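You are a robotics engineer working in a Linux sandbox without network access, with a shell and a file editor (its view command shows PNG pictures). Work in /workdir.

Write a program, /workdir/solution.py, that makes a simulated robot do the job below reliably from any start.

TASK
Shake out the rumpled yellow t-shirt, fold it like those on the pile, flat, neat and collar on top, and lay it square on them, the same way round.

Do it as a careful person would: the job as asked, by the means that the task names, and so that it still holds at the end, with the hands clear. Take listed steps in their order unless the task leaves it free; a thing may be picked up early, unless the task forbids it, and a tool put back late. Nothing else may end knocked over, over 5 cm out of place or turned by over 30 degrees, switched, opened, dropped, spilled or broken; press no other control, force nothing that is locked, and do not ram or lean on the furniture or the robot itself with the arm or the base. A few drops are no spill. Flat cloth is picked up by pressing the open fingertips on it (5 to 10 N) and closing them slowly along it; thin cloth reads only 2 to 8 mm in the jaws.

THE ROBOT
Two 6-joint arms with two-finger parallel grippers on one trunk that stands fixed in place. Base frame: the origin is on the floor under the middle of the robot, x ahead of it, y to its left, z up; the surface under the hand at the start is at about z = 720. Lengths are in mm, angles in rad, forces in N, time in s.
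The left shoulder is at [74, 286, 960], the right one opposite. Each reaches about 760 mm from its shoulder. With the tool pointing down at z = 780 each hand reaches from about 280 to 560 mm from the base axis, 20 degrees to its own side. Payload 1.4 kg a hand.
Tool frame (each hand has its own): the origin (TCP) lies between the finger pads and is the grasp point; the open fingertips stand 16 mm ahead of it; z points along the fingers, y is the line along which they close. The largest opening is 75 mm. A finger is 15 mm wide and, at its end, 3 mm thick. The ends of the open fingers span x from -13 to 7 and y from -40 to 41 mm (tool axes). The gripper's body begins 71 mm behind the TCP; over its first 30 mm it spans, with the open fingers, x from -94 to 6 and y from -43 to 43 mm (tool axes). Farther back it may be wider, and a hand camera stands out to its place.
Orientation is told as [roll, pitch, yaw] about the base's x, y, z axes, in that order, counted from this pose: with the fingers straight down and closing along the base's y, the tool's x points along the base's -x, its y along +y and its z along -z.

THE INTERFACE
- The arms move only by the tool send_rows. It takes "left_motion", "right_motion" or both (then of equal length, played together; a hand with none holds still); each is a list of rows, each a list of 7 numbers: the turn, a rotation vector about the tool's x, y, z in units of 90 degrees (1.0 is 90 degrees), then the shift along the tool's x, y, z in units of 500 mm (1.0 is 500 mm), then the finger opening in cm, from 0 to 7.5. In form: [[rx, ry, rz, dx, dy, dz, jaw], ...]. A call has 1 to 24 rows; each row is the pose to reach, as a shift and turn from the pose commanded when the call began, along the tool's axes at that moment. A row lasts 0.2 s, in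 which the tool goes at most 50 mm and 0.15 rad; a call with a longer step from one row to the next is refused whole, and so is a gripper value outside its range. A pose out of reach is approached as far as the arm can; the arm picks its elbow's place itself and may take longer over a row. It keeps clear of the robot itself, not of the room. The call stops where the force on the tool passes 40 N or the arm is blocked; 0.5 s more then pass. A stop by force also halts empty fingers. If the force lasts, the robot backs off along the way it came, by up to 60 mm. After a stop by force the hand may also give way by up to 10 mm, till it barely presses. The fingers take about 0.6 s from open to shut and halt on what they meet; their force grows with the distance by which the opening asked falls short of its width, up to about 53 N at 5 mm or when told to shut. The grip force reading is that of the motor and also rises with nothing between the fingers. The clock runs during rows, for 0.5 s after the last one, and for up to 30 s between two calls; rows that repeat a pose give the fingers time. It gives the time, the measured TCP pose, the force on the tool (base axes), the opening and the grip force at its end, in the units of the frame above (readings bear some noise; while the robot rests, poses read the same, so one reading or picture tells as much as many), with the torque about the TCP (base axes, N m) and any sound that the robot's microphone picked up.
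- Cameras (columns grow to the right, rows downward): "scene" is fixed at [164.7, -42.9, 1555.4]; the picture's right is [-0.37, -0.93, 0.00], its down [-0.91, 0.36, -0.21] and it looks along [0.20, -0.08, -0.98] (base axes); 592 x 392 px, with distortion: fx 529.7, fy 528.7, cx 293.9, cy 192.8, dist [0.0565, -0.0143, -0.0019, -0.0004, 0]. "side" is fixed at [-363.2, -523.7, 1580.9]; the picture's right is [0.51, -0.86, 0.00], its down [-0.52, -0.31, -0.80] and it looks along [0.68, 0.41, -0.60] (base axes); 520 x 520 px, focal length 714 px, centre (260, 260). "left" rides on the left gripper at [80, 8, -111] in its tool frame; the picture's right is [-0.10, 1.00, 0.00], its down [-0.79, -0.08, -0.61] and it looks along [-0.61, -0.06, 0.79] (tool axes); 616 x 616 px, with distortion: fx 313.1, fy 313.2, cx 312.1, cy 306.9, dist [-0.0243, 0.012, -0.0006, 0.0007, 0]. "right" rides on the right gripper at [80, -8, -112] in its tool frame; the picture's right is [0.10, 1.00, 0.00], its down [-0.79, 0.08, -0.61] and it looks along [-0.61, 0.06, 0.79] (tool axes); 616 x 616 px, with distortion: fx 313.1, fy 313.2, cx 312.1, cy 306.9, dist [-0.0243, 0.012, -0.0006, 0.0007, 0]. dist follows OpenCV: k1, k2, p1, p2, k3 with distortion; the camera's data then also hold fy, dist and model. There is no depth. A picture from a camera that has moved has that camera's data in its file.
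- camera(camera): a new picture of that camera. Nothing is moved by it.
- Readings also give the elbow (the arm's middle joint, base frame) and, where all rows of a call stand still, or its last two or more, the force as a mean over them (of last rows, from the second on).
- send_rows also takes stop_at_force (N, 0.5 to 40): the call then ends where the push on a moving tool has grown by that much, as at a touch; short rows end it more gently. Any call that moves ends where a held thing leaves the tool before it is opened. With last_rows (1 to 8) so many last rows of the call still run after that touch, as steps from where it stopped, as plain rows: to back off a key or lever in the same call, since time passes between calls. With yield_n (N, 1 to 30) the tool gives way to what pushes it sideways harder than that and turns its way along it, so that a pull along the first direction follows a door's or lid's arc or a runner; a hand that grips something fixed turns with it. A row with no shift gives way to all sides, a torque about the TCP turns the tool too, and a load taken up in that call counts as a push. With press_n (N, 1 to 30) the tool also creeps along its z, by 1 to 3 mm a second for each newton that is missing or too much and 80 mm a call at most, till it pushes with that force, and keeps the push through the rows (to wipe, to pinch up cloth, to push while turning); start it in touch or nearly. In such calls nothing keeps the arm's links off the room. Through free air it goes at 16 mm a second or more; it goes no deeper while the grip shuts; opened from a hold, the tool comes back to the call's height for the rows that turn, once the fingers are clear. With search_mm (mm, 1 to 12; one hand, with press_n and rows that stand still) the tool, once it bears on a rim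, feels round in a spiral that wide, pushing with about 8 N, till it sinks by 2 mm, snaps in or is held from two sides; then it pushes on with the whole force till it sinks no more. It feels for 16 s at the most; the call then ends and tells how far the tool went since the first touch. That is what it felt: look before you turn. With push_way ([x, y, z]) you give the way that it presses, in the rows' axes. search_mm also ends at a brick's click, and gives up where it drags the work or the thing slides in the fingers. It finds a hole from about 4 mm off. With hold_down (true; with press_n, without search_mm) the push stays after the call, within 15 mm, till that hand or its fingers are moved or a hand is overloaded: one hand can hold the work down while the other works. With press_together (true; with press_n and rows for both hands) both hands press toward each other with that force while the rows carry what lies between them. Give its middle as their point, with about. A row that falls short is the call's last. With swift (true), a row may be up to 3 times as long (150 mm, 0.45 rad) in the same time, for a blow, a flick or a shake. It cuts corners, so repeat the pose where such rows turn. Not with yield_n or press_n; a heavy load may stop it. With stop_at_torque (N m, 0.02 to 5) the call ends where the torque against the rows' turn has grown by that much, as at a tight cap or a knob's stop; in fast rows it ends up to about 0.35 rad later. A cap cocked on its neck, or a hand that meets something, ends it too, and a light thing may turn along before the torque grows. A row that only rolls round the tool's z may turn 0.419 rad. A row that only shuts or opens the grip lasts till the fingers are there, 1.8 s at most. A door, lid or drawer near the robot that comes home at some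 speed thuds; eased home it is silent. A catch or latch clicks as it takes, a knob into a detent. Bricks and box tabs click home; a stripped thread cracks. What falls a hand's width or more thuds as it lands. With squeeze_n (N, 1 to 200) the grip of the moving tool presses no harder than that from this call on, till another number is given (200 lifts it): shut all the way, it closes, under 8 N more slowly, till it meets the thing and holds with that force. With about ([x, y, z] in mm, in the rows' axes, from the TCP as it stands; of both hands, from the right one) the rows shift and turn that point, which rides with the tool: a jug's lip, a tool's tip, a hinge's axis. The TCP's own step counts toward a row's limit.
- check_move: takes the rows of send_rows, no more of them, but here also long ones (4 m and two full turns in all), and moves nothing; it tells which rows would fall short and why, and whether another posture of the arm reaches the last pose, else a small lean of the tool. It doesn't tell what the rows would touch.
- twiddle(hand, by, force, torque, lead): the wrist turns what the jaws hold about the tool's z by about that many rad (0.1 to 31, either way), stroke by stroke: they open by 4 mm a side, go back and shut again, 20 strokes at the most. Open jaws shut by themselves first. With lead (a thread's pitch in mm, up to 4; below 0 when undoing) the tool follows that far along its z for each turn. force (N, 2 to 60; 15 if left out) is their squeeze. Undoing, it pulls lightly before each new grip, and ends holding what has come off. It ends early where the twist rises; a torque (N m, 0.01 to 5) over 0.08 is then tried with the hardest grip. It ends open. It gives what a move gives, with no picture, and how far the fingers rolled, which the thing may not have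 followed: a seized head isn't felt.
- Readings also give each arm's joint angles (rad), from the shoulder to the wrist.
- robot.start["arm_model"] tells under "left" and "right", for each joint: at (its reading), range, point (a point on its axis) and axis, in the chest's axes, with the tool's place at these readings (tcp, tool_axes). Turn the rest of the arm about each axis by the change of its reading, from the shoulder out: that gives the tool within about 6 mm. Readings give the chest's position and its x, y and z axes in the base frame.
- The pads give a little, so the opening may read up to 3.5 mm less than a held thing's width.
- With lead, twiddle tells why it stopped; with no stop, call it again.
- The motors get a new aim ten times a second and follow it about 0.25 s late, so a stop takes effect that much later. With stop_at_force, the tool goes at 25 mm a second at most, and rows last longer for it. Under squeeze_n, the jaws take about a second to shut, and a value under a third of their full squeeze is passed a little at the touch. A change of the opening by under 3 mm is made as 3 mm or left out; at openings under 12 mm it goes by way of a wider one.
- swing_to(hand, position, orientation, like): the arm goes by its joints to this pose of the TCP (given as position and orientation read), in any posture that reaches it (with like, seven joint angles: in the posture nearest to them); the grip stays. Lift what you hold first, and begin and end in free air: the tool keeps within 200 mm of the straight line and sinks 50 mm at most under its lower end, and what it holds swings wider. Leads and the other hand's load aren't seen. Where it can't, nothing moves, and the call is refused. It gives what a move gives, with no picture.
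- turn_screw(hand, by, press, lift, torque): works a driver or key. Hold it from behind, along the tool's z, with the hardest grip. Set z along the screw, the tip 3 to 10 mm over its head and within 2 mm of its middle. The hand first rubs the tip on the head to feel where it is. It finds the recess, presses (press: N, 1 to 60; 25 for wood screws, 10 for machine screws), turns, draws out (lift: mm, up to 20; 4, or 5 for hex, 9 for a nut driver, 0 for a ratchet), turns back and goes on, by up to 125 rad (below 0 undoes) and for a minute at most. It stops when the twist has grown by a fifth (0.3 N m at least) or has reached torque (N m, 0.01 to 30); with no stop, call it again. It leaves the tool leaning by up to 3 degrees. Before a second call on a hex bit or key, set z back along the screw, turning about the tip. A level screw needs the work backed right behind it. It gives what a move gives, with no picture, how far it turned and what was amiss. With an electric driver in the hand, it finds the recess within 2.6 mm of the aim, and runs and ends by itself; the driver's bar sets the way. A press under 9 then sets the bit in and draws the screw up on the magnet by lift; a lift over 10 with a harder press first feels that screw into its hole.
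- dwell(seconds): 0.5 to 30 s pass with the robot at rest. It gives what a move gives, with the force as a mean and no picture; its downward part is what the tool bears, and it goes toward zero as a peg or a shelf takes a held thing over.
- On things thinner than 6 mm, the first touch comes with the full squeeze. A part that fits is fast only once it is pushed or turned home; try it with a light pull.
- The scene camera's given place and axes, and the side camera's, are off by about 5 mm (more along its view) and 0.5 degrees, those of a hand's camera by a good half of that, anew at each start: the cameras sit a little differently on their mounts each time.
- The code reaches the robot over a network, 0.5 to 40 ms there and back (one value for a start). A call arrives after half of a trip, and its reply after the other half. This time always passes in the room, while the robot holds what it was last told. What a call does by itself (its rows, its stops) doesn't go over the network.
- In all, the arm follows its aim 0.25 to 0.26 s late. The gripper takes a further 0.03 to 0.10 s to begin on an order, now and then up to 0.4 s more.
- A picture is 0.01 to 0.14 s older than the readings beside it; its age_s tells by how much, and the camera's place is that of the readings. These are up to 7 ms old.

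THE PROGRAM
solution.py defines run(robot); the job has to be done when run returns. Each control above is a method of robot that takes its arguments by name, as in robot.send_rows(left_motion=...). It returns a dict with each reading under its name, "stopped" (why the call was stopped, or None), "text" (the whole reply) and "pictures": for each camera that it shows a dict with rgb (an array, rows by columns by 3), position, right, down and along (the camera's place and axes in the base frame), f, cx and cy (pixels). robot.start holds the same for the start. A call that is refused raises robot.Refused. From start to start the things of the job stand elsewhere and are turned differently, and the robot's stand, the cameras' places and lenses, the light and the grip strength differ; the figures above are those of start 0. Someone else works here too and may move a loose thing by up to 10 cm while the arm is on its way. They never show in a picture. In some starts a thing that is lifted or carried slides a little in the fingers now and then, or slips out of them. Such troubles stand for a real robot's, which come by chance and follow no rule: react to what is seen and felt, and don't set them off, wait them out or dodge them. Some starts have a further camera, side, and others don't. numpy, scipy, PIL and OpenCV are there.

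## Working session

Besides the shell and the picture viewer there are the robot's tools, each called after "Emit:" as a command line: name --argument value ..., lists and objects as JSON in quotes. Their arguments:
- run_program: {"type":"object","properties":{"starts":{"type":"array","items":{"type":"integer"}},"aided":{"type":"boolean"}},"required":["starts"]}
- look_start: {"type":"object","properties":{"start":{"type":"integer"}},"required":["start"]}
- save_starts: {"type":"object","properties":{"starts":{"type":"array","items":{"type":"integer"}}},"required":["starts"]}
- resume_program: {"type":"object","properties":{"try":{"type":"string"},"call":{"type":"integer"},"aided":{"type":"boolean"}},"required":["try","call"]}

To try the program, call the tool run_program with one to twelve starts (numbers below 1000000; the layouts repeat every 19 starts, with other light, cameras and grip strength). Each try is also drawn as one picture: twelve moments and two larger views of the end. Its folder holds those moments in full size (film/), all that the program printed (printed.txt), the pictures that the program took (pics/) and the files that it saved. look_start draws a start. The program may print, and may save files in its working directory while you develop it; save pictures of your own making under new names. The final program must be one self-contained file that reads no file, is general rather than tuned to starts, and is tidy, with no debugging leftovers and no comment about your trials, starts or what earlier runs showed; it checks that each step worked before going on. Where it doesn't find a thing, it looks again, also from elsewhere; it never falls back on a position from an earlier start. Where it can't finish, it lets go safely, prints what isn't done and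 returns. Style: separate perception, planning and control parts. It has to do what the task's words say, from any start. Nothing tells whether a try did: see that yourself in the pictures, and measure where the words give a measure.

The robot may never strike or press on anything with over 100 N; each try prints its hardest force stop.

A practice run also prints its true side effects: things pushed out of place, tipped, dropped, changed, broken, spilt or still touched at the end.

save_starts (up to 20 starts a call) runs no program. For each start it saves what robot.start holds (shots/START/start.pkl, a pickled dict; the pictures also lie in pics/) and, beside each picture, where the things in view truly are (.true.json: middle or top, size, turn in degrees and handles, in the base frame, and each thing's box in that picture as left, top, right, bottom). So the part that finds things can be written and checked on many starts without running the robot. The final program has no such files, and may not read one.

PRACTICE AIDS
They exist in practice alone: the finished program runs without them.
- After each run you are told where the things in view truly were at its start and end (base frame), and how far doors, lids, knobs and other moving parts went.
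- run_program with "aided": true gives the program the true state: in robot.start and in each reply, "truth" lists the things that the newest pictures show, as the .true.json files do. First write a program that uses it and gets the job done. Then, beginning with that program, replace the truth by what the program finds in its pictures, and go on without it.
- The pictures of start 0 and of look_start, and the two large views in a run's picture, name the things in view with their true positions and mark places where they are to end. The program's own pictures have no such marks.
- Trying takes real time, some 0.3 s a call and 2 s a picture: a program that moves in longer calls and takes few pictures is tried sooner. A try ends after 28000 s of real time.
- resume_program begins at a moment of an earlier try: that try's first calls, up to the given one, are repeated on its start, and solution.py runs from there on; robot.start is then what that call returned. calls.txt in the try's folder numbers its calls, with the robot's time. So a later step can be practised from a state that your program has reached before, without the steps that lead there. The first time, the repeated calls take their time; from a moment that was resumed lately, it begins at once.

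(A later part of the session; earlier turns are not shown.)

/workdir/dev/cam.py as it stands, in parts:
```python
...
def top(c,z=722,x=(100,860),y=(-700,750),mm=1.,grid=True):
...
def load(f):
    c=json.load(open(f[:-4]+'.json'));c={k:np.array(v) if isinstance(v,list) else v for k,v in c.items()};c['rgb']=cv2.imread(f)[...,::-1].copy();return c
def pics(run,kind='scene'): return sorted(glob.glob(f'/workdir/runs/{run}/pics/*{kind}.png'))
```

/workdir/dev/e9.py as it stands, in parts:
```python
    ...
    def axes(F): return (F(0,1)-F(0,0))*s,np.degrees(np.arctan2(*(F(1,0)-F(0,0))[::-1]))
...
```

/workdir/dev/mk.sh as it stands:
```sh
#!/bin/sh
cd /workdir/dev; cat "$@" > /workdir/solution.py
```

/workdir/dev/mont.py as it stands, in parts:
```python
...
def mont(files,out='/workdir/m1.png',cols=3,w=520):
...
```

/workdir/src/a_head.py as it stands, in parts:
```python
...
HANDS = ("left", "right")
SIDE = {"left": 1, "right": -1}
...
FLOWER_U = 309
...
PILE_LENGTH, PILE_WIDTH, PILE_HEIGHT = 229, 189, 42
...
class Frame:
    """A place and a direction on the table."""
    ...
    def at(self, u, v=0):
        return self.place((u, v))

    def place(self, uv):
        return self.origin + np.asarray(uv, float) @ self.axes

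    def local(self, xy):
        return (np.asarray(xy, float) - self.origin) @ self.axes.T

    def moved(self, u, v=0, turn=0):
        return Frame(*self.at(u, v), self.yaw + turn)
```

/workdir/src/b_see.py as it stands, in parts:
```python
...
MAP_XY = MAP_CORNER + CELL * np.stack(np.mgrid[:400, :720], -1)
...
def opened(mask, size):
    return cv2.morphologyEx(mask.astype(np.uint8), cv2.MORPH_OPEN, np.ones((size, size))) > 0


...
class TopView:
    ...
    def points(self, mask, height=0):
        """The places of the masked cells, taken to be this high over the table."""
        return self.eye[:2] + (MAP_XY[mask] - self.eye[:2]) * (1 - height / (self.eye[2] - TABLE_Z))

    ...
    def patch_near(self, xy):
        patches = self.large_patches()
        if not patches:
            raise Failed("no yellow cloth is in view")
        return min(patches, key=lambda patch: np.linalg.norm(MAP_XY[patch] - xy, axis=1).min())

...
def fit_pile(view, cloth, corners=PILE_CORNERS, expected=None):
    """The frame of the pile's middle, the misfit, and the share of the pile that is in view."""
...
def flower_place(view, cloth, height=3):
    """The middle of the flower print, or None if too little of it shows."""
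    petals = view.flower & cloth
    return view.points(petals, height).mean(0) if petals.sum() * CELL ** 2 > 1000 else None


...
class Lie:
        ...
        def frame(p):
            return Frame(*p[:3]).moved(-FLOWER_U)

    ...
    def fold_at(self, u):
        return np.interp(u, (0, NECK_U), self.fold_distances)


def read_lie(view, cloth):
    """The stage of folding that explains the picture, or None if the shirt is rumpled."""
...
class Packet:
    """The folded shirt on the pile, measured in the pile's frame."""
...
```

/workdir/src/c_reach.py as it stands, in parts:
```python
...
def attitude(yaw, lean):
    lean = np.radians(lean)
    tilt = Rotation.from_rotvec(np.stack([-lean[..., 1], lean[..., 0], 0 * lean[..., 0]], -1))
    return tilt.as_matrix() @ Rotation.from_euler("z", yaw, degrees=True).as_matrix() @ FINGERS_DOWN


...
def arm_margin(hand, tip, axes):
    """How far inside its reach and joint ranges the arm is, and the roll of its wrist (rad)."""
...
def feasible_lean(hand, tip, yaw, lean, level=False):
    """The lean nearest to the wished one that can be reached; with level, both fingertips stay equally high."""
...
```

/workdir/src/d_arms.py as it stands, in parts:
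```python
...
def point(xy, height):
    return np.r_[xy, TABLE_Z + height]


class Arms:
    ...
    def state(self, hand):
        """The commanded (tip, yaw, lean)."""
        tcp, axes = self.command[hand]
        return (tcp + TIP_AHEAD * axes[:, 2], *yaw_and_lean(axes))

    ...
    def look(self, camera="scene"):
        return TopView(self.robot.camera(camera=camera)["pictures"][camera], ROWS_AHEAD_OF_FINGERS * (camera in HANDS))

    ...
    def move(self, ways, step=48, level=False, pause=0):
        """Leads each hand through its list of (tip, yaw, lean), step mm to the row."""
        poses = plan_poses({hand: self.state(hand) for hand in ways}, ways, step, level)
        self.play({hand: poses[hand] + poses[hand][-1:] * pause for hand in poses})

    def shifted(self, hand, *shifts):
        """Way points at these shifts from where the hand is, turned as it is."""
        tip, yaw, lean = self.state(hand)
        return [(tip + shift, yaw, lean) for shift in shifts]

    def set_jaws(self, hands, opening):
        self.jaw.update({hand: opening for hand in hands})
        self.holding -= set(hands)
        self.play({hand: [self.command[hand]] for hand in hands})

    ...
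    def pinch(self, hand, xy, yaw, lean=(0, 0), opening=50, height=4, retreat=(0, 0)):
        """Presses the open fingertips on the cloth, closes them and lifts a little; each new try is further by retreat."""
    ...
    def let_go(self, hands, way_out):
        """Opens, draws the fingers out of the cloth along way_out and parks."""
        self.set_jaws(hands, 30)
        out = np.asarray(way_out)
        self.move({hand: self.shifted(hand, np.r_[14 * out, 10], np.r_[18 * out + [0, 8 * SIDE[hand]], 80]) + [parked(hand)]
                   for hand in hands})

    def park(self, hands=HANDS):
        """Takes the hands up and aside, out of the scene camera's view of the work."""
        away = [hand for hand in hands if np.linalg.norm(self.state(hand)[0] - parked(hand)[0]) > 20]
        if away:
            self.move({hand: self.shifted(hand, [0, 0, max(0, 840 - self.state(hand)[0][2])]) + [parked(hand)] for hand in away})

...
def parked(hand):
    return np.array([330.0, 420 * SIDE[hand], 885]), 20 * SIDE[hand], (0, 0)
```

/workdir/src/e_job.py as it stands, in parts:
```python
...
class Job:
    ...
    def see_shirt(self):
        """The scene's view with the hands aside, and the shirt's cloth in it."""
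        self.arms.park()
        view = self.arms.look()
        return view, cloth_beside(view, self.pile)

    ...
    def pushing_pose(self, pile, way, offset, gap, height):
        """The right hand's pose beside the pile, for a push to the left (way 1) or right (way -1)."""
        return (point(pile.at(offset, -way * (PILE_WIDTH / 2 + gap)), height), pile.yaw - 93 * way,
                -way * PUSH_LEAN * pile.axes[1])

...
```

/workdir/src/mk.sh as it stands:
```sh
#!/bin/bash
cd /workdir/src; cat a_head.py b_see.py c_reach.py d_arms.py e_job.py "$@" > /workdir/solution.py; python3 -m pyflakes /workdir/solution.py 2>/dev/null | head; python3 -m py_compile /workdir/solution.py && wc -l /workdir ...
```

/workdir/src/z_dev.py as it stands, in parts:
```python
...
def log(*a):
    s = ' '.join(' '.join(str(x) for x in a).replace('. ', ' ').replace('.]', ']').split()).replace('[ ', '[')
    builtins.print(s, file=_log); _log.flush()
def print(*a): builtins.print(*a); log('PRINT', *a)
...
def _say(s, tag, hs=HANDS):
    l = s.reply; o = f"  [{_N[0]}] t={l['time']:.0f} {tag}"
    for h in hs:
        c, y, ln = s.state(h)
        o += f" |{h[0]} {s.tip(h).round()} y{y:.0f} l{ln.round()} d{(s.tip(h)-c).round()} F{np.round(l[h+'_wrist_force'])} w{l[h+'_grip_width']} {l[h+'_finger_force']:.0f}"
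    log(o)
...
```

View /workdir/start0/pics/000_scene.png

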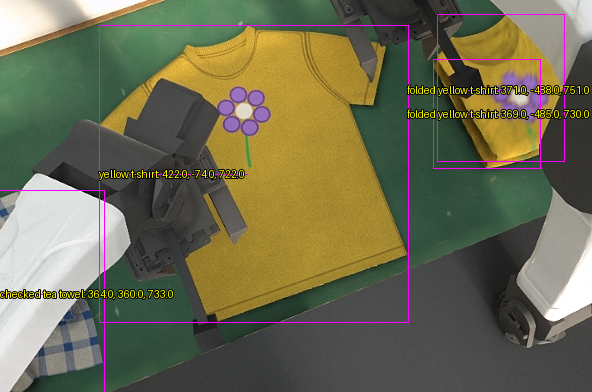

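```bash
cd /workdir; grep -E "^ *(W|V)|mv|rose" runs/017_start139/log.txt; ls runs/017_start139/pics; cat dev/mont.py; cat dev/st.py
```

```text
W strip flower [505 96] [(40, 92, -93), (70, 90, -95), (110, 90, -95), (150, 88, -95), (190, 84, -97)]
V 200 [[(450, 0, 70), (520, 0, 120), (610, 0, 120)], [(540, 0, 120), (420, 0, 100)], [(310, 0, 50), (255, 0, 28)]]
[6] t=115 rose |l [402 151 736] y-90 l[0 28] d[1 -2 -2] F[0 -0 1] w7.5 18
[11] t=124 rose |r [401 37 734] y90 l[-0 -28] d[1 0 -2] F[2 3 -0] w5.5 58
[12] t=126 mv |l [602 151 837] y-90 l[-10 28] d[-8 -2 -3] F[-4 0 -0] w7.5 17 |r [605 37 839] y90 l[-18 -38] d[-5 -0 -1] F[-4 -1 -0] w5.3 58
[16] t=129 mv |l [418 152 817] y-90 l[-0 28] d[-2 -1 -3] F[3 0 -0] w7.5 17 |r [419 40 816] y90 l[0 -28] d[-1 3 -4] F[1 1 -0] w5.3 58
[20] t=131 mv |l [257 153 748] y-90 l[-0 28] d[2 -0 -0] F[1 0 -0] w7.5 17 |r [255 36 746] y90 l[-0 -28] d[0 -1 -2] F[1 1 -1] w5.3 58
W end flower [342 96] [(40, 103, -102), (70, 109, -103), (110, 105, -102), (150, 100, -109), (190, 92, -107)]
083_scene.json
083_scene.png
084_scene.json
084_scene.png
099_scene.json
099_scene.png
100_left.json
100_left.png
101_right.json
101_right.png
103_scene.json
103_scene.png
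104_left.json
104_left.png
105_right.json
105_right.png
107_scene.json
107_scene.png
108_left.json
108_left.png
109_right.json
109_right.png
113_scene.json
113_scene.png
114_scene.json
114_scene.png
import sys,cv2,numpy as np,glob
def mont(files,out='/workdir/m1.png',cols=3,w=520):
    ims=[]
    for f in files:
        i=cv2.imread(f) if isinstance(f,str) else f
        i=cv2.resize(i,(w,int(round(w*i.shape[0]/i.shape[1]))),interpolation=cv2.INTER_AREA)
        if isinstance(f,str):cv2.putText(i,f.split('/')[-1][:-4],(5,16),0,.55,(0,0,255),2)
        ims.append(i)
    rows=[]
    for r in range(0,len(ims),cols):
        g=ims[r:r+cols];H=max(i.shape[0] for i in g);row=np.zeros((H,w*cols,3),np.uint8)
        for k,i in enumerate(g):row[:i.shape[0],k*w:(k+1)*w]=i
        rows.append(row)
    cv2.imwrite(out,np.vstack(rows))
if __name__=='__main__':
    d=sys.argv[1];cols=int(sys.argv[2]);w=int(sys.argv[3]);fs=[]
    for p in sys.argv[4:]: fs+=sorted(glob.glob(f'/workdir/runs/{d}*/pics/{p}*.png'))
    mont(fs,cols=cols,w=w)
import glob,re,sys
from cam import *
from mont import mont
# st.py run cols w what... ; what: A,B,0 (lie pictures), S (swing), P (packet), N<k> k-th see_shirt
ims=[];w=int(sys.argv[3])
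for r in sorted(glob.glob('/workdir/runs/'+sys.argv[1]),key=lambda r:(r.split('_start')[0],int(r.split('start')[-1]))):
    L=open(r+'/log.txt').read().split('\n');ii=[i for i,l in enumerate(L) if l.startswith('PIC') and ' scene ' in l]
    fs=sorted(glob.glob(r+'/pics/*scene.png'));fs=fs[len(fs)-len(ii):];name=r.split('start')[-1]
    for what in sys.argv[4:]:
        for i,f in zip(ii,fs):
            nx=' '.join(L[i+1:i+2]);im=None
            if what=='A' and ('Lie1' in nx or 'lie None' in nx) or what=='B' and 'Lie2' in nx or what=='0' and 'Lie0' in nx or what=='N' and 'see_shirt' in L[i] or what=='X' and 'lie None' in nx:
                Y=(-60,240) if what=='B' else (-240,240) if what=='A' else (-350,350)
                im=top(load(f),z=726,y=Y,x=(170,690),mm=(Y[1]-Y[0])/w,grid=False)
            if what=='S' and 'fold_onto' in L[i] and 'moved' not in nx: im=top(load(f),z=740,y=(-300,100),x=(350,750),mm=400/w,grid=False)
            if what=='P' and 'packet' in nx:
                c=[float(x) for x in re.search(r'F\((.*?)\)',[l for l in L[:i] if 'fit_pile' in l][-1])[1].split(',')]
                im=top(load(f),z=780,y=(c[1]-150,c[1]+150),x=(int(c[0])-150,int(c[0])+150),mm=300/w,grid=False);a=np.radians(c[2])
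                P=np.array([(-114,-94),(114,-94),(114,94),(-114,94)])@np.array([[np.cos(a),np.sin(a)],[-np.sin(a),np.cos(a)]])
                cv2.polylines(im,[((150-P[:,::-1])*w/300).astype(np.int32)],True,(255,255,255))
            if im is not None: cv2.putText(im,name+' '+what,(3,im.shape[0]-6),0,.5,(255,255,255),1);ims.append(im)
mont(ims,cols=int(sys.argv[2]),w=w)
```

View /workdir/runs/017_start139/film.png

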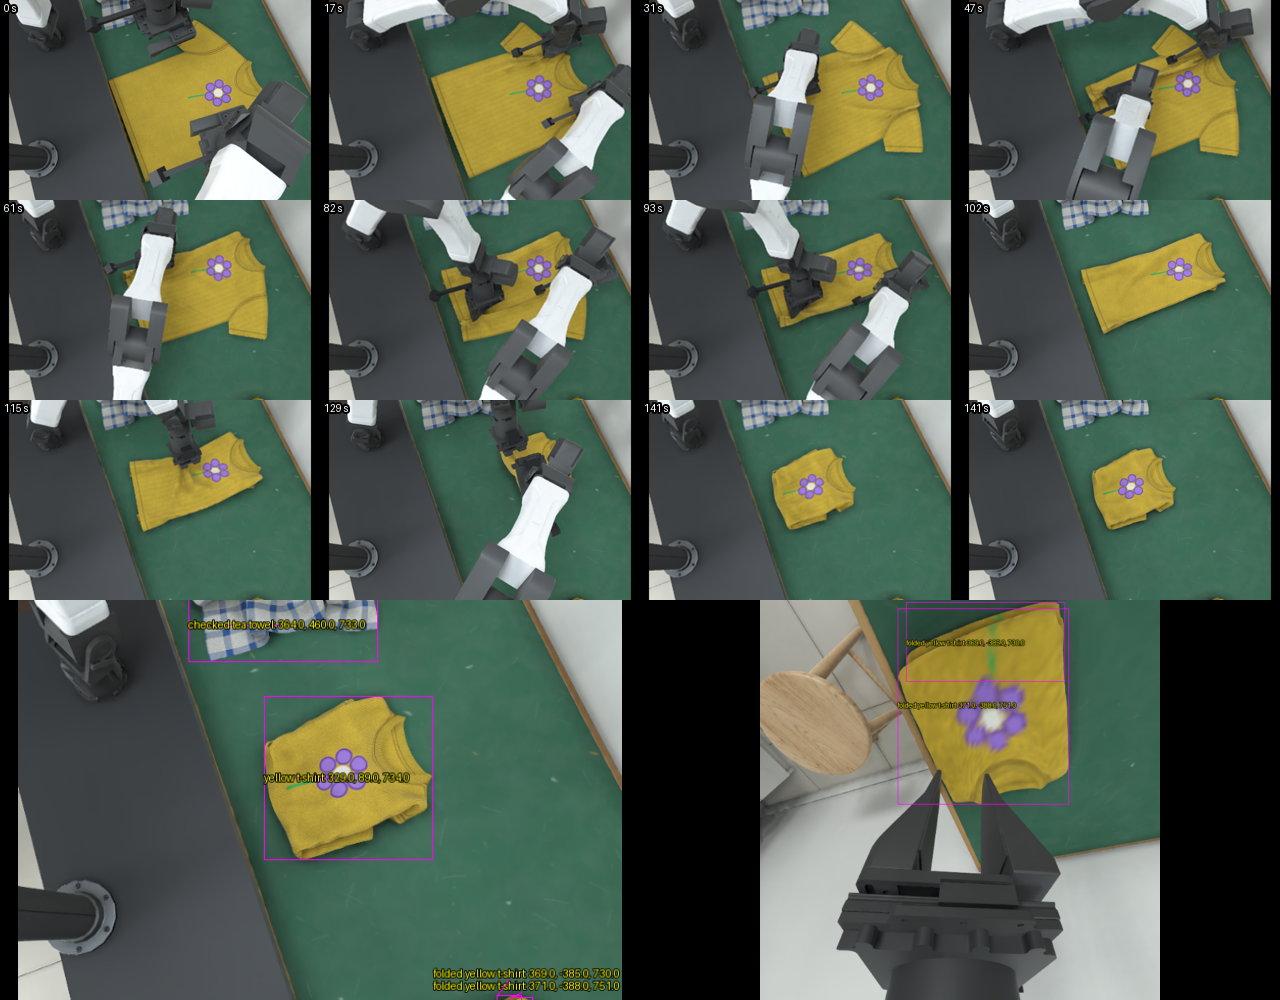

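```bash
cd /workdir/dev; python3 mont.py 017 3 500 099 100 101 103 104 105 107 108 109
```

```text
(no output)
```

View /workdir/m1.png

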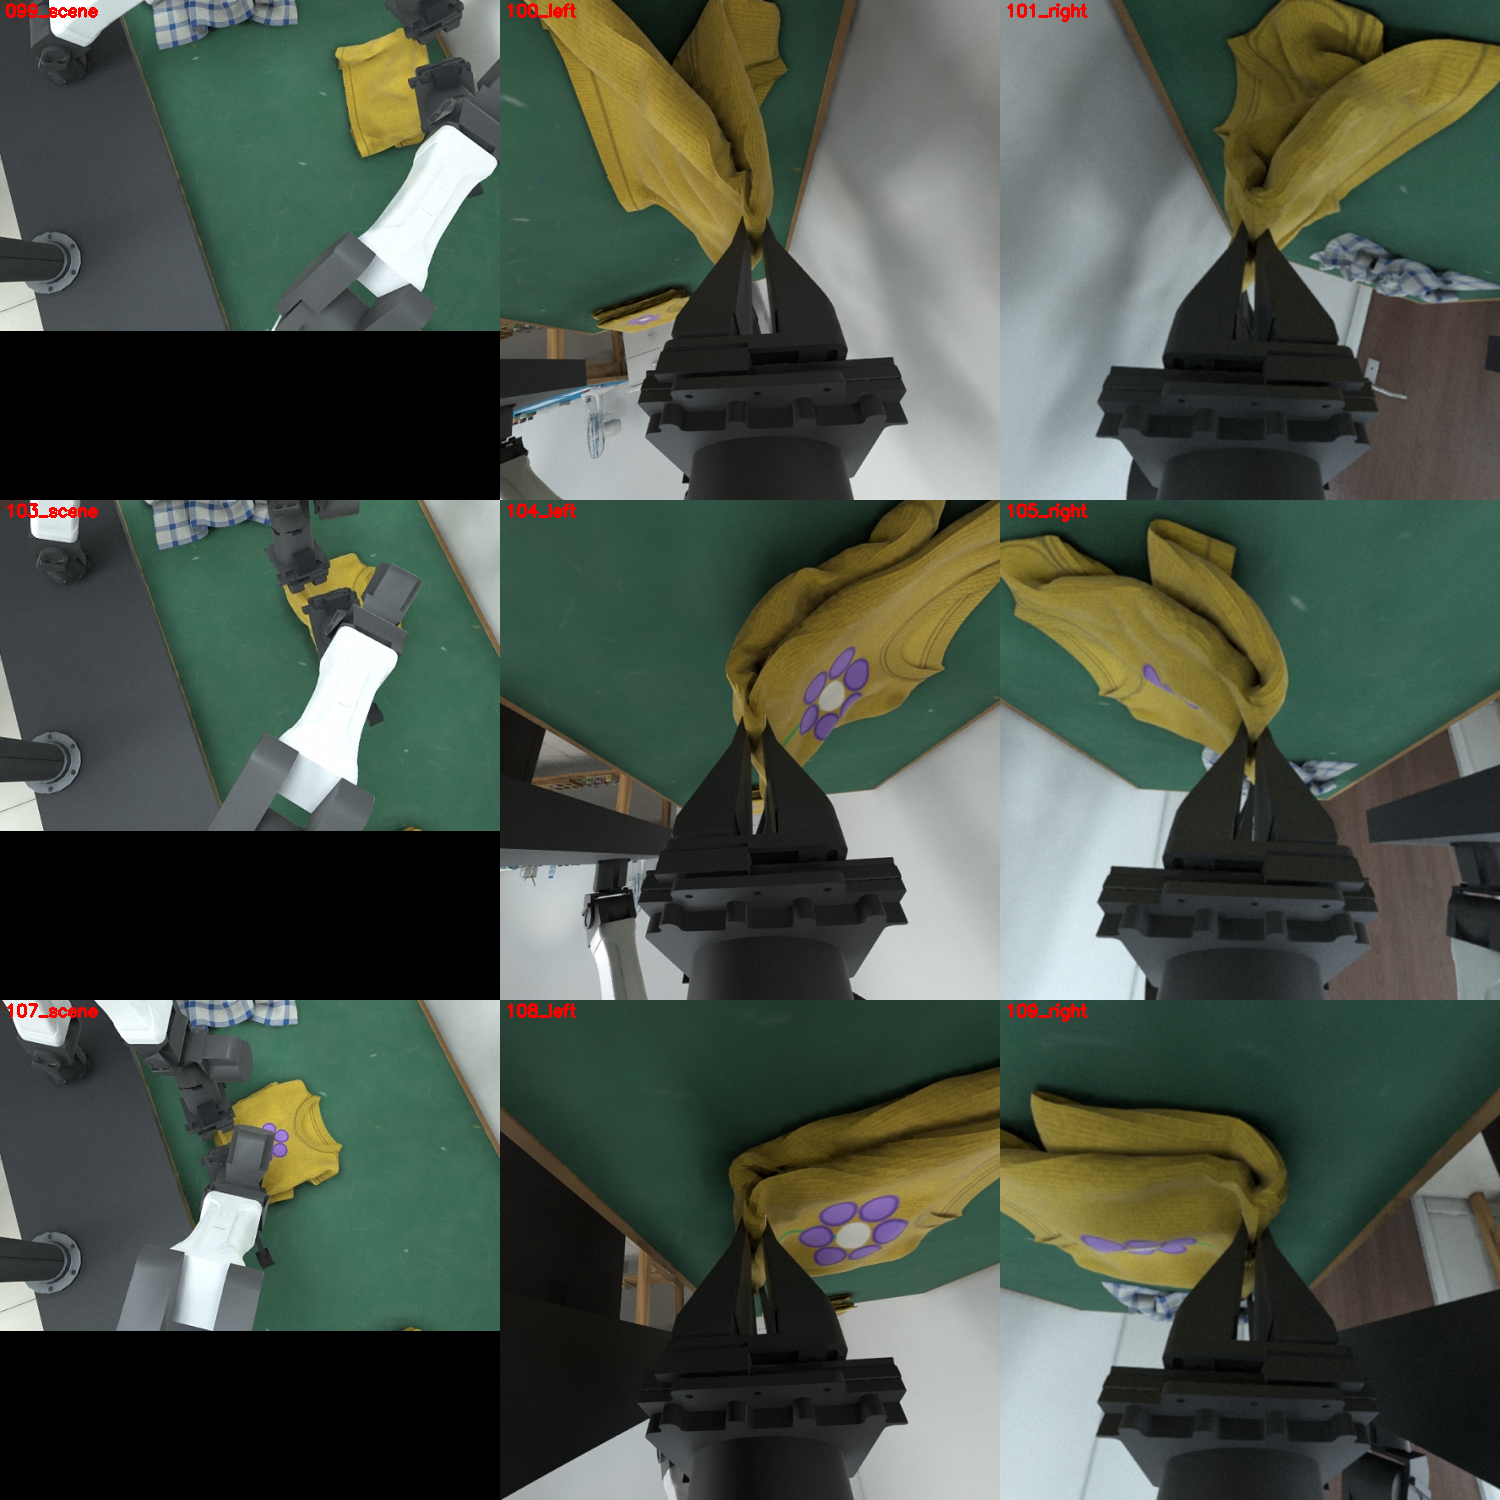

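```bash
cd /workdir/src; cat a_head.py b_see.py c_reach.py > /tmp/lib.py; cat > /tmp/t.py <<'E'
import sys; sys.path.insert(0,'/tmp')
from lib import *
for z,ys in ((4,(15,60)),(110,(-100,)),(70,(-180,-220,-270,-300))):
  for y in ys:
    for x in (300,340,380,420):
        a=feasible_lean('left',np.array([x,y,720.+z]),0,(-20,0),z<10); b=feasible_lean('right',np.array([x+135,y,720.+z]),0,(20,0),z<10)
        ra=arm_margin('left',np.array([x,y,720.+z]),attitude(0,a));rb=arm_margin('right',np.array([x+135,y,720.+z]),attitude(0,b))
        print(z,y,x,'L',a,np.round(ra,1),'R',b,np.round(rb,1))
E
python3 /tmp/t.py; grep -n "towel" -A3 /workdir/shots/0/pics/*scene.true.json | head -20; ls /workdir/shots; cat /workdir/dev/cam.py
```

```text
4 15 300 L [-13.   0.] [157.   -0.9] R [0. 0.] [1.4 0.6]
4 15 340 L [-20.   0.] [153.5  -0.8] R [-9.  0.] [1.8 0.6]
4 15 380 L [-20.   0.] [131.1  -0.7] R [-18.   0.] [2.9 0.6]
4 15 420 L [-20.   0.] [102.4  -0.7] R [-26.   0.] [0.2 0.6]
4 60 300 L [-13.   0.] [157.5  -0.8] R [-9.  0.] [3.2 0.7]
4 60 340 L [-20.   0.] [154.5  -0.7] R [-17.   0.] [1.  0.7]
4 60 380 L [-20.   0.] [155.4  -0.6] R [-26.   0.] [2.2 0.7]
4 60 420 L [-20.   0.] [131.1  -0.6] R [-35.   0.] [2.8 0.6]
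110 -100 300 L [-20.   0.] [63.4 -1. ] R [12. -4.] [3.3 0.4]
110 -100 340 L [-20.   0.] [45.4 -1. ] R [ 4. -4.] [0.6 0.4]
110 -100 380 L [-20.   0.] [24.8 -0.9] R [-4. -8.] [1.6 0.4]
110 -100 420 L [-20.   0.] [ 2.  -0.8] R [-12. -10.] [0.9 0.3]
70 -180 300 L [-20.   0.] [ 1.5 -1.1] R [18.  0.] [2.5 0.2]
70 -180 340 L [-20.   4.] [ 1.6 -1. ] R [10.  0.] [3.4 0.2]
70 -180 380 L [-24.   6.] [ 0.1 -1. ] R [ 2. -4.] [0.9 0.2]
70 -180 420 L [-24.  12.] [ 1.4 -0.9] R [ -6. -10.] [1.2 0.2]
70 -220 300 L [-20.  10.] [ 6.6 -1.1] R [18.  0.] [11.1  0.2]
70 -220 340 L [-26.  10.] [ 2.9 -1.1] R [12.  0.] [3.3 0.2]
70 -220 380 L [-26.  14.] [ 1.2 -1. ] R [ 4. -8.] [0.9 0.1]
70 -220 420 L [-28.  18.] [ 0.4 -0.9] R [-6. -2.] [1.2 0.1]
70 -270 300 L [-20.  20.] [ 1.9 -1.1] R [20.  0.] [3.1 0.1]
70 -270 340 L [-28.  20.] [ 1.4 -1.1] R [12.  0.] [8.6 0.1]
70 -270 380 L [-32.  22.] [ 0.3 -1. ] R [4. 0.] [1.5 0.1]
70 -270 420 L [-38.  24.] [ 1.3 -0.9] R [-6.  0.] [5.1 0.1]
70 -300 300 L [-18.  28.] [ 2.1 -1.1] R [20.  0.] [4. 0.]
70 -300 340 L [-30.  26.] [ 0.4 -1.1] R [12.  0.] [9.5 0. ]
70 -300 380 L [-36.  28.] [ 2.2 -1. ] R [4. 0.] [2.4 0. ]
70 -300 420 L [-38.  32.] [ 0.6 -0.9] R [-6.  0.] [6. 0.]
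1:{"time_s": 0.0, "things": [{"name": "yellow t-shirt", "centre": [422.0, -74.0, 722.0], "corners": [[525.0, -332.0, 723.0], [548.0, 173.0, 723.0], [198.0, 103.0, 722.0], [183.0, -230.0, 722.0]], "top_z": 728.0, "own_corners": [[198.0, 103.0, 722.0], [183.0, -230.0, 722.0], [525.0, -332.0, 723.0], [548.0, 173.0, 723.0]], "lies_open": 1.0, "neck": [625.0, -83.0, 722.0], "box": [99, 25, 408, 322]}, {"name": "folded yellow t-shirt", "centre": [371.0, -488.0, 751.0], "size": [189.0, 229.0, 21.0], "yaw": -89.0, "tilt": 0, "foot_top_z": [741.0, 762.0], "box": [437, 14, 564, 161]}, {"name": "folded yellow t-shirt", "centre": [369.0, -485.0, 730.0], "size": [189.0, 229.0, 21.0], "yaw": -91.0, "tilt": 0, "foot_top_z": [718.0, 742.0], "box": [433, 59, 540, 168]}, {"name": "checked tea towel", "centre": [364.0, 360.0, 733.0], "corners": [[487.0, 214.0, 721.0], [517.0, 467.0, 721.0], [239.0, 479.0, 721.0], [203.0, 254.0, 721.0]], "top_z": 767.0, "own_corners": [[203.0, 254.0, 721.0], [487.0, 214.0, 721.0], [517.0, 467.0, 721.0], [239.0, 479.0, 721.0]], "lies_open": 0.48, "box": [-15, 190, 104, 395]}]}
0
1
10
1000
1001
1002
11
12
123456
13
14
15
16
17
18
19
2
20
21
3
37
4
5
50000
50001
56
6
7
75
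8
9
94
999999
import numpy as np,cv2
def project(c,P):
    d=np.asarray(P,float)-c['position'];z=d@c['along'];z=np.where(z>1,z,np.nan);x=d@c['right']/z;y=d@c['down']/z
    k=c.get('dist',np.zeros(5));r=x*x+y*y;s=1+k[0]*r+k[1]*r*r+k[4]*r**3
    s=np.where(r<2.2,s,np.nan)
    u=x*s+2*k[2]*x*y+k[3]*(r+2*x*x);v=y*s+k[2]*(r+2*y*y)+2*k[3]*x*y
    return np.stack([u*c['f']+c['cx'],v*c.get('fy',c['f'])+c['cy']],-1)
def top(c,z=722,x=(100,860),y=(-700,750),mm=1.,grid=True):
    X,Y=np.meshgrid(np.arange(x[1],x[0],-mm),np.arange(y[1],y[0],-mm),indexing='ij')
    uv=np.nan_to_num(project(c,np.stack([X,Y,X*0+z],-1)),nan=-10).astype(np.float32)
    im=cv2.remap(np.ascontiguousarray(c['rgb'][...,::-1]),uv[...,0],uv[...,1],cv2.INTER_LINEAR)
    if grid:
        for a in range(int(np.ceil(x[0]/100)*100),x[1],100):
            r=int((x[1]-a)/mm);cv2.putText(im,str(a),(0,r),0,.4,(0,0,255),1)
            for b in range(int(np.ceil(y[0]/100)*100),y[1],100):
                k=int((y[1]-b)/mm);cv2.drawMarker(im,(k,r),(0,0,255),0,7);cv2.putText(im,str(b),(k-10,12),0,.4,(0,0,255),1)
    return im
import json,glob
def load(f):
    c=json.load(open(f[:-4]+'.json'));c={k:np.array(v) if isinstance(v,list) else v for k,v in c.items()};c['rgb']=cv2.imread(f)[...,::-1].copy();return c
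def pics(run,kind='scene'): return sorted(glob.glob(f'/workdir/runs/{run}/pics/*{kind}.png'))
```

```bash
cd /workdir; grep -E "^>|= read_lie" runs/016_start139/log.txt | head -30; sed -n 1,70p runs/016_start139/calls.txt | cut -c1-60 | tr '\n' ';' | cut -c1-2500
```

```text
> 1 find_pile real 2
> 3 see_shirt real 5
= read_lie Lie0 F(166,22,1.2) [] m0.000 fl[308 0]
> 4 draw_to Lie0 F(166,22,1.2) [] m0.000 fl[308 0] F(210,22,0.0) real 7
> 19 see_shirt real 305
= read_lie Lie0 F(212,15,3.0) [] m0.044 fl[306 -0]
> 20 shake_and_fold_left Lie0 F(212,15,3.0) [] m0.044 fl[306 -0] real 308
> 42 see_shirt real 847
= read_lie Lie1 F(204,104,0.3) [99 86] m0.028 fl[306 -2]
> 43 fold_right Lie1 F(204,104,0.3) [99 86] m0.028 fl[306 -2] real 848
> 65 see_shirt real 1116
= read_lie Lie2 F(203,94,0.1) [103 89] m0.043 fl[306 4]
> 66 fetch_pile Lie2 F(203,94,0.1) [103 89] m0.043 fl[306 4] real 1118
> 66 slide_pile F(345,-130,3.0) real 1118
> 80 fold_onto_pile Lie2 F(203,94,0.1) [103 89] m0.043 fl[306 4] real 1139
> 97 return_pile real 1330
> 97 slide_pile F(358,-372,5.5) real 1330
1 2.2 s send_rows;2 2.9 s send_rows;3 3.0 s camera;4 3.2 s camera;5 5.7 s send_rows;6 5.8 s camera;7 6.8 s send_rows;8 8.2 s send_rows;9 9.6 s send_rows;10 11.5 s send_rows;11 12.6 s send_rows;12 15.0 s send_rows;13 15.9 s send_rows;14 17.3 s send_rows;15 18.8 s send_rows;16 20.0 s send_rows;17 21.1 s send_rows;18 22.1 s send_rows;19 25.0 s send_rows;20 25.1 s camera;21 25.5 s check_move;22 28.5 s send_rows;23 28.6 s camera;24 29.6 s send_rows;25 30.9 s send_rows;26 36.4 s send_rows;27 37.6 s send_rows;28 38.9 s send_rows;29 41.3 s send_rows;30 42.2 s send_rows;31 43.6 s send_rows;32 44.9 s send_rows;33 47.3 s send_rows;34 48.4 s send_rows;35 52.0 s send_rows;36 55.0 s send_rows;37 55.9 s send_rows;38 56.9 s send_rows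;39 59.6 s send_rows;40 60.8 s send_rows;41 61.7 s send_rows;42 65.5 s send_rows;43 65.5 s camera;44 65.9 s check_move;45 68.2 s send_rows;46 68.2 s camera;47 69.2 s send_rows;48 70.6 s send_rows;49 76.1 s send_rows;50 77.3 s send_rows;51 78.6 s send_rows;52 81.5 s send_rows;53 82.5 s send_rows;54 83.8 s send_rows;55 85.2 s send_rows;56 86.3 s send_rows;57 87.4 s send_rows;58 89.2 s send_rows;59 91.2 s send_rows;60 92.2 s send_rows;61 93.1 s send_rows;62 96.5 s send_rows;63 98.4 s send_rows;64 99.3 s send_rows;65 102.3 s send_rows;66 102.3 s camera;67 105.2 s send_rows;68 105.3 s camera;69 106.5 s send_rows;70 108.9 s send_rows;
```

```bash
cd /workdir; cp -r src src_old; cd src; cat > x2.py <<'E'

import os
def edges(view, cloth, tag, h=14):
    fl = flower_place(view, cloth, h + 6); P = view.points(opened(cloth, 3), h) - fl
    log('  W', tag, 'flower', fl.round(), 'u', P[np.abs(P[:, 1]) < 80, 0].min().round(), P[:, 0].max().round(), [(d, round(P[np.abs(P[:, 0] - d) < 5, 1].max()), round(P[np.abs(P[:, 0] - d) < 5, 1].min())) for d in (-80, -40, 0, 40, 80, 105) if (np.abs(P[:, 0] - d) < 5).any()])
    return fl, P
def half(job, lie, U, stages, vr=-115, splay=18):
    arms = job.arms; line = lie.frame.moved(U + lie.flower[0] - FLOWER_U)
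    for hand, v in (('left', lie.fold_at(U) - 36), ('right', vr)):
        arms.pinch(hand, line.at(0, v), line.yaw - 90 * SIDE[hand], SIDE[hand] * splay * line.axes[1], opening=55 if hand == 'left' else 45, height=8)
    grips = {hand: (0, line.local(arms.state(hand)[0][:2])[1]) for hand in HANDS}
    for part in stages:
        arms.move({hand: [(point(Frame(x, line.origin[1], 0).place(grips[hand]), z), -90 * SIDE[hand], (0, SIDE[hand] * splay)) for x, z in part] for hand in HANDS}, step=30)
        for c in ('left',): arms.look(c)
    arms.let_go(HANDS, (-1, 0))
def push(job, goal):
    arms = job.arms; arms.jaw['right'] = 75; pile = job.pile
    arms.move({"right": [job.pushing_pose(pile, 1, 0, 22, z) for z in (70, 19)]}, step=40)
    arms.move({"right": [job.pushing_pose(p, 1, 0, 0, 19) for p in (pile, goal)]}, step=20); _say(arms, 'push', ['right'])
    arms.move({"right": [job.pushing_pose(goal, 1, 0, 22, z) for z in (19, 70)]}, step=40); job.pile = goal
def last(job, shirt, near_u, far_u, v, goal):
    arms = job.arms
    arms.pinch('left', shirt.at(near_u, v), shirt.yaw, (-10, 0), opening=55, height=8)
    arms.move({'left': [(point(arms.state('left')[0][:2], 20), shirt.yaw, (-12, 32))]}, step=30)
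    arms.pinch('right', shirt.at(far_u, v), shirt.yaw, (12, 0), opening=55, height=8)
    grips = {h: shirt.local(arms.state(h)[0][:2]) for h in HANDS}; leans = {'left': (-14, 30), 'right': (14, -8)}
    def carry(st, step): arms.move({h: [(point(f.place(grips[h]), z), f.yaw, leans[h]) for f, z in st] for h in HANDS}, step=step)
    carry([(shirt.moved(0, 5), 60), (shirt.moved(0, 5), 112)], 30); arms.look(); arms.look('right')
    carry([(goal.moved(0, 125), 122), (goal.moved(0, 60), 100)], 30); arms.look(); arms.look('right')
    carry([(goal.moved(0, 20), 78), (goal, 70)], 20); arms.look('right')
    for h in ('right', 'left'):
        arms.set_jaws([h], 30)
        arms.move({h: arms.shifted(h, (0, -10, 8), (0, -12, 70)) + [parked(h)]})
def _run(robot):
    n = int(os.getcwd().split('/')[-1][:3]) - BASE
    job = Job(robot); arms = job.arms; job.pile = Frame(370, -386, 0)
    view, cloth = job.see_shirt(); lie = read_lie(view, cloth); edges(view, cloth, 'A', 6)
    half(job, lie, *VAR[n])
    view, cloth = job.see_shirt(); fl, P = edges(view, cloth, 'H')
    left = np.median([P[np.abs(P[:, 0] - d) < 5, 1].max() for d in (-70, -40, 0, 40, 80)]); u0 = P[np.abs(P[:, 1]) < 80, 0].min()
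    push(job, Frame(370, fl[1] - 166 - 15 - 94, 0)); arms.park(); view = arms.look()
    shirt = Frame(*fl, 0); v = left - 189 + 10
    pile, m, s = fit_pile(view, view.patch_near(job.pile.origin) & (MAP_XY[..., 1] < job.pile.origin[1] + 94), expected=job.pile)
    goal = pile.moved(-PILE_LENGTH / 2 - u0, -(left - 94))
    log('goal', goal, v)
    last(job, shirt, u0 + 26, 68, v, goal)
    view = arms.look(); Packet(view, view.patch_near(pile.origin), pile)
BASE = 18
VAR = [
 (212, [[(450, 80), (520, 160), (590, 212)], [(560, 185), (450, 75), (400, 35), (290, 26)]]),
]
E
./mk.sh z_dev.py x2.py
```

```text
892 /workdir/solution.py
```

Emit:
resume_program --try "016_start139" --call 42 --aided true

```text
start 139: the program crashed; ended at 135 s after 41 calls; force stops 0; side effects: tee pile was pushed out of place; tee pile was pushed out of place; picture: runs/018_start139/film.png
truly, at the start (base frame, mm): yellow t-shirt middle [396.0, 24.0, 722.0], its own corners (two of the hem, then the upper outer ends) [[161.0, 185.0, 722.0], [169.0, -148.0, 722.0], [517.0, -225.0, 723.0], [505.0, 279.0, 723.0]], the middle of its top edge [599.0, 29.0, 722.0], 100% lying open; folded yellow t-shirt middle [371.0, -388.0, 751.0], turned -89.0 degrees; folded yellow t-shirt middle [369.0, -385.0, 730.0], turned -91.0 degrees; checked tea towel middle [364.0, 460.0, 733.0], its own corners [[203.0, 354.0, 721.0], [487.0, 313.0, 721.0], [517.0, 566.0, 721.0], [240.0, 579.0, 721.0]], 48% lying open
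truly, at the end (base frame, mm): yellow t-shirt middle [372.0, 78.0, 730.0], its own corners (two of the hem, then the upper outer ends) [[447.0, 207.0, 722.0], [420.0, -28.0, 723.0], [387.0, -76.0, 721.0], [458.0, 115.0, 722.0]], the middle of its top edge [492.0, 99.0, 722.0], 45% lying open; folded yellow t-shirt middle [382.0, -282.0, 730.0], turned -100.0 degrees; folded yellow t-shirt middle [390.0, -186.0, 751.0], turned -94.0 degrees; checked tea towel middle [364.0, 460.0, 733.0], its own corners [[203.0, 354.0, 721.0], [487.0, 313.0, 721.0], [517.0, 566.0, 721.0], [240.0, 579.0, 721.0]], 48% lying open
Traceback (most recent call last):
  File "solution.py", line 837, in run
    try: _run(_Robot(robot))
         ~~~~^^^^^^^^^^^^^^^
  File "solution.py", line 887, in _run
    last(job, shirt, u0 + 26, 68, v, goal)
    ~~~~^^^^^^^^^^^^^^^^^^^^^^^^^^^^^^^^^^
  File "solution.py", line 864, in last
    arms.pinch('left', shirt.at(near_u, v), shirt.yaw, (-10, 0), opening=55, height=8)
    ~~~~~~~~~~^^^^^^^^^^^^^^^^^^^^^^^^^^^^^^^^^^^^^^^^^^^^^^^^^^^^^^^^^^^^^^^^^^^^^^^^
  File "solution.py", line 481, in pinch
    raise Failed(f"the {hand} hand could not pinch the cloth")
<run_path>.Failed: the left hand could not pinch the cloth
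```

```bash
cd /workdir; grep -vE "^(Trace|File|~|\^|try|last|arms|raise|PIC)" runs/018_start139/log.txt | cut -c1-230; ls runs/018_start139/pics | grep png | tr '\n' ' '; cd dev; python3 - <<'E'
from cam import *; from mont import mont
fs=pics('018_start139'); ls=pics('018_start139','left')
mont([top(load(f),z=730,y=(-400,300),x=(170,720),mm=1.1,grid=True) for f in fs[-3:]]+ls[-2:],cols=3,w=560)
E
```

```text
> 0 see_shirt real 429
= read_lie Lie1 F(203,105,0.1) [98 88] m0.026 fl[307 -2]
W A flower [508 102] u -299.0 135.0 [(-80, 88, -167), (-40, 86, -214), (0, 89, -238), (40, 91, -254), (80, 95, -194), (105, 95, -133)]
[4] t=72 press |l [413 163 723] y-90 l[-0 18] d[0 1 -5] F[-2 1 7] w55.2 0
[6] t=78 rose |l [411 163 733] y-90 l[-0 18] d[-2 1 -2] F[1 -1 -0] w5.3 6
[9] t=84 press |r [414 -9 722] y90 l[0 -18] d[2 0 -6] F[-3 -2 6] w44.7 0
[11] t=87 rose |r [412 -10 730] y90 l[0 -18] d[-1 -1 -2] F[0 1 0] w2.9 58
[12] t=90 mv |l [588 160 934] y-90 l[-14 22] d[-2 -2 2] F[3 -1 0] w5.3 6 |r [585 -9 925] y90 l[-22 -28] d[-5 1 -7] F[-3 -2 -2] w2.9 58
[14] t=94 mv |l [289 163 747] y-90 l[-0 18] d[-1 0 1] F[3 -0 0] w5.3 6 |r [291 -10 747] y90 l[-0 -18] d[1 -1 1] F[0 -1 -1] w2.9 58
> 17 see_shirt real 741
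W H flower [369 96] u -104.0 134.0 [(-80, 98, -161), (-40, 106, -203), (0, 126, -211), (40, 130, -197), (80, 134, -179), (105, 120, -126)]
[20] t=109 push |r [373 -277 741] y-93 l[-0 -18] d[3 -4 2] F[1 -2 2] w74.6 0
= fit_pile F(393,-184,-6.9) m0.029 s0.92
goal F(379,-214,-6.9) -53.3149484508928
[26] t=118 press |l [286 38 742] y-0 l[-9 0] d[-5 -5 14] F[3 2 8] w55.2 0
[28] t=120 rose |l [288 43 747] y-0 l[-9 0] d[-3 -0 -2] F[-1 1 -0] w0.0 44
[32] t=125 press |l [287 38 740] y0 l[-9 -0] d[-4 -5 12] F[2 2 10] w54.8 0
[34] t=127 rose |l [288 43 746] y0 l[-9 -0] d[-4 -0 -2] F[1 -1 -1] w0.0 39
[38] t=131 press |l [288 38 739] y-0 l[-9 0] d[-4 -5 11] F[3 1 9] w55.4 0
[40] t=134 rose |l [288 42 746] y-0 l[-9 0] d[-3 -1 -2] F[1 -1 -1] w0.0 44
054_scene.png 070_left.png 072_left.png 076_scene.png 082_scene.png 
```

View /workdir/m1.png

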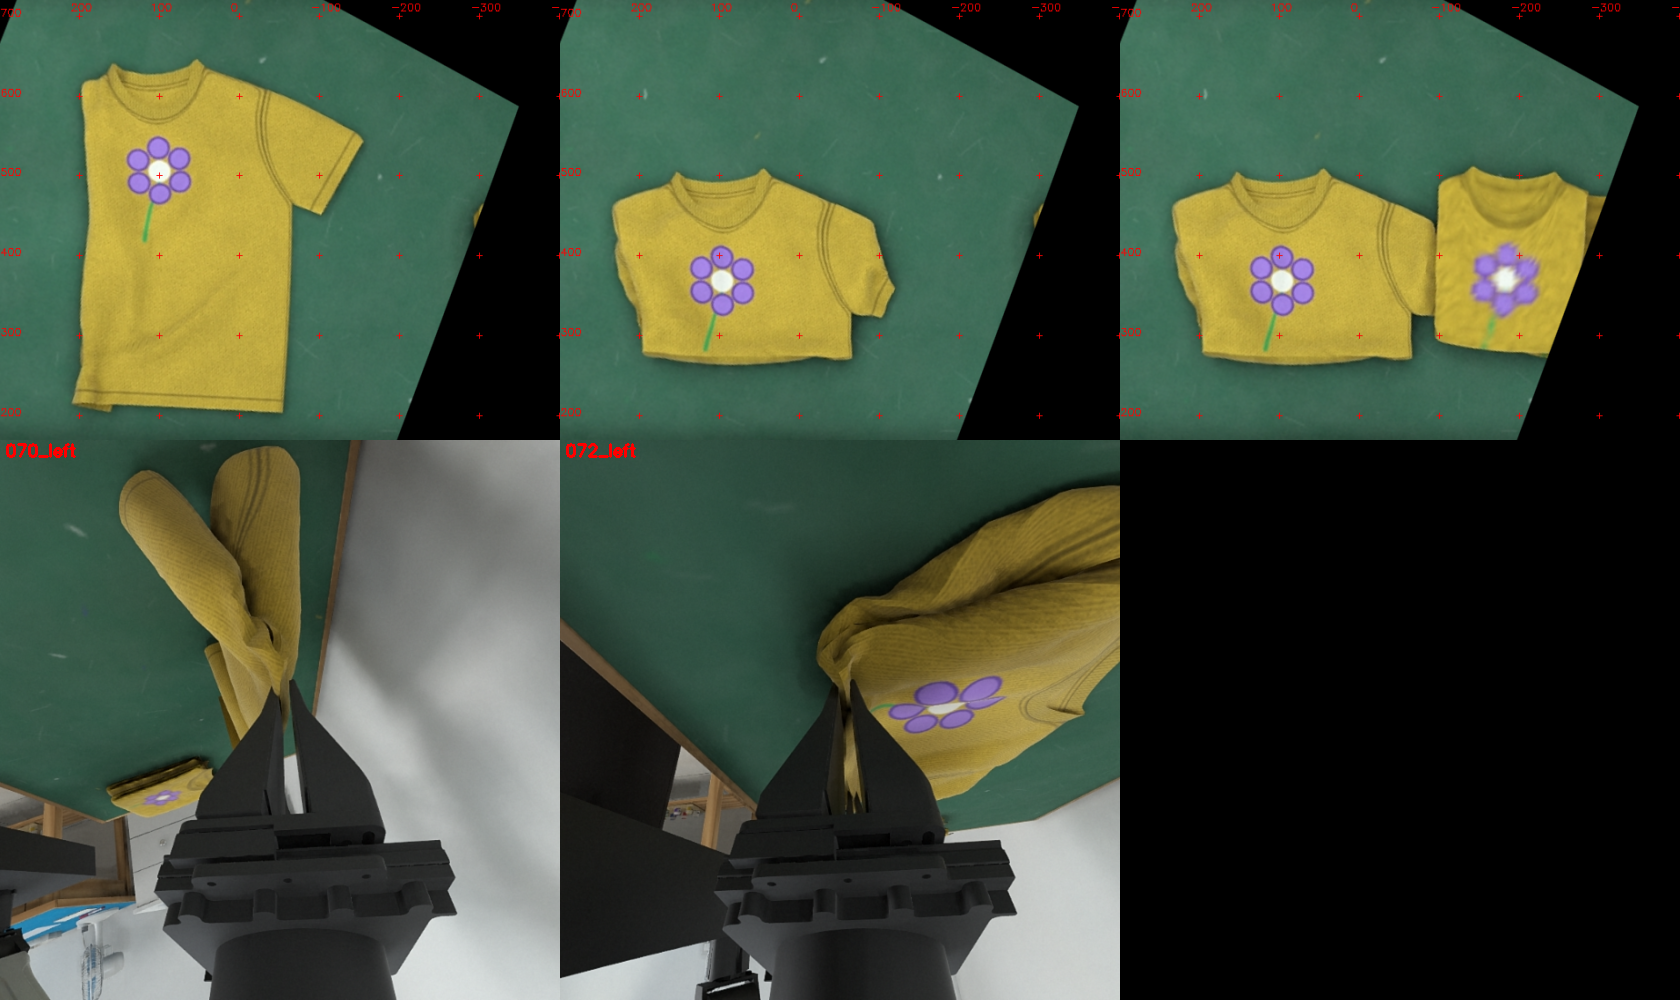

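```bash
cd /workdir; for s in 135 139 150 133 134 136 138 144 149 142; do echo "== $s $(grep '^V' runs/016_start$s/log.txt | cut -c1-50)"; grep -E "Lie2 F" runs/016_start$s/log.txt | grep read_lie | cut -c1-100; grep -B1 "= packet" runs/016_start$s/log.txt | cut -c1-330; done; cd dev; python3 st.py '01[56]_*' 5 300 P
```

```text
== 135 V 2 120 {'near': 90, 'far': 145} /workdir/runs/016
= read_lie Lie2 F(204,80,1.1) [83 88] m0.018 fl[316 3]
PIC 85 scene start [[356,-126,775],800,[[478,-54,764],[455,-169,772],[392,-91,778],[386,-165,770]],[455,-122,772]] [[359,-131,751],-92] [[363,-127,730],-90]
= packet [-124 -95] [110 106] fl [-22 2] sides [[85.0, -84.0], [101.0, -94.0], [106.0, -95.0]]
== 139 V 6 120 {'near': 115, 'far': 115} /workdir/runs/01
= read_lie Lie2 F(203,94,0.1) [103 89] m0.043 fl[306 4]
PIC 97 scene start [[358,-137,773],802,[[456,-40,763],[449,-209,773],[414,-119,777],[423,-125,766]],[468,-126,763]] [[375,-139,751],-91] [[373,-137,730],-92]
= packet [-119 -113] [105 127] fl [-29 1] sides [[87.0, -104.0], [124.0, -108.0], [127.0, -113.0]]
== 150 V 17 90 {'near': 90, 'far': 145} /workdir/runs/016
= read_lie Lie2 F(200,103,-3.6) [92 83] m0.028 fl[315 1]
PIC 98 scene start [[349,-134,773],795,[[467,-44,770],[443,-163,774],[387,-89,773],[376,-187,770]],[455,-142,771]] [[357,-131,751],-87] [[359,-126,730],-88]
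= packet [-128 -104] [111 110] fl [-21 -9] sides [[101.0, -90.0], [103.0, -101.0], [110.0, -104.0]]
== 133 V 0 90 {'near': 115, 'far': 115} /workdir/runs/016
= read_lie Lie2 F(206,102,-2.5) [94 84] m0.031 fl[309 -3]
== 134 V 1 105 {'near': 90, 'far': 145} /workdir/runs/016
= read_lie Lie2 F(205,80,-0.2) [95 90] m0.042 fl[306 9]
== 136 V 3 90 {'near': 90, 'far': 145} /workdir/runs/016_
= read_lie Lie2 F(209,90,0.9) [85 87] m0.011 fl[307 1]
== 138 V 5 105 {'near': 115, 'far': 115} /workdir/runs/01
= read_lie Lie2 F(204,93,-1.1) [91 85] m0.018 fl[312 6]
== 144 V 11 105 {'near': 90, 'far': 145} /workdir/runs/01
= read_lie Lie2 F(207,107,-2.9) [95 87] m0.007 fl[317 4]
== 149 V 16 105 {'near': 115, 'far': 115} /workdir/runs/0
= read_lie Lie2 F(213,102,-5.0) [83 90] m0.016 fl[321 7]
== 142 V 9 105 {'near': 90, 'far': 145} /workdir/runs/016
= read_lie Lie2 F(208,101,-1.1) [87 82] m0.038 fl[314 -1]
```

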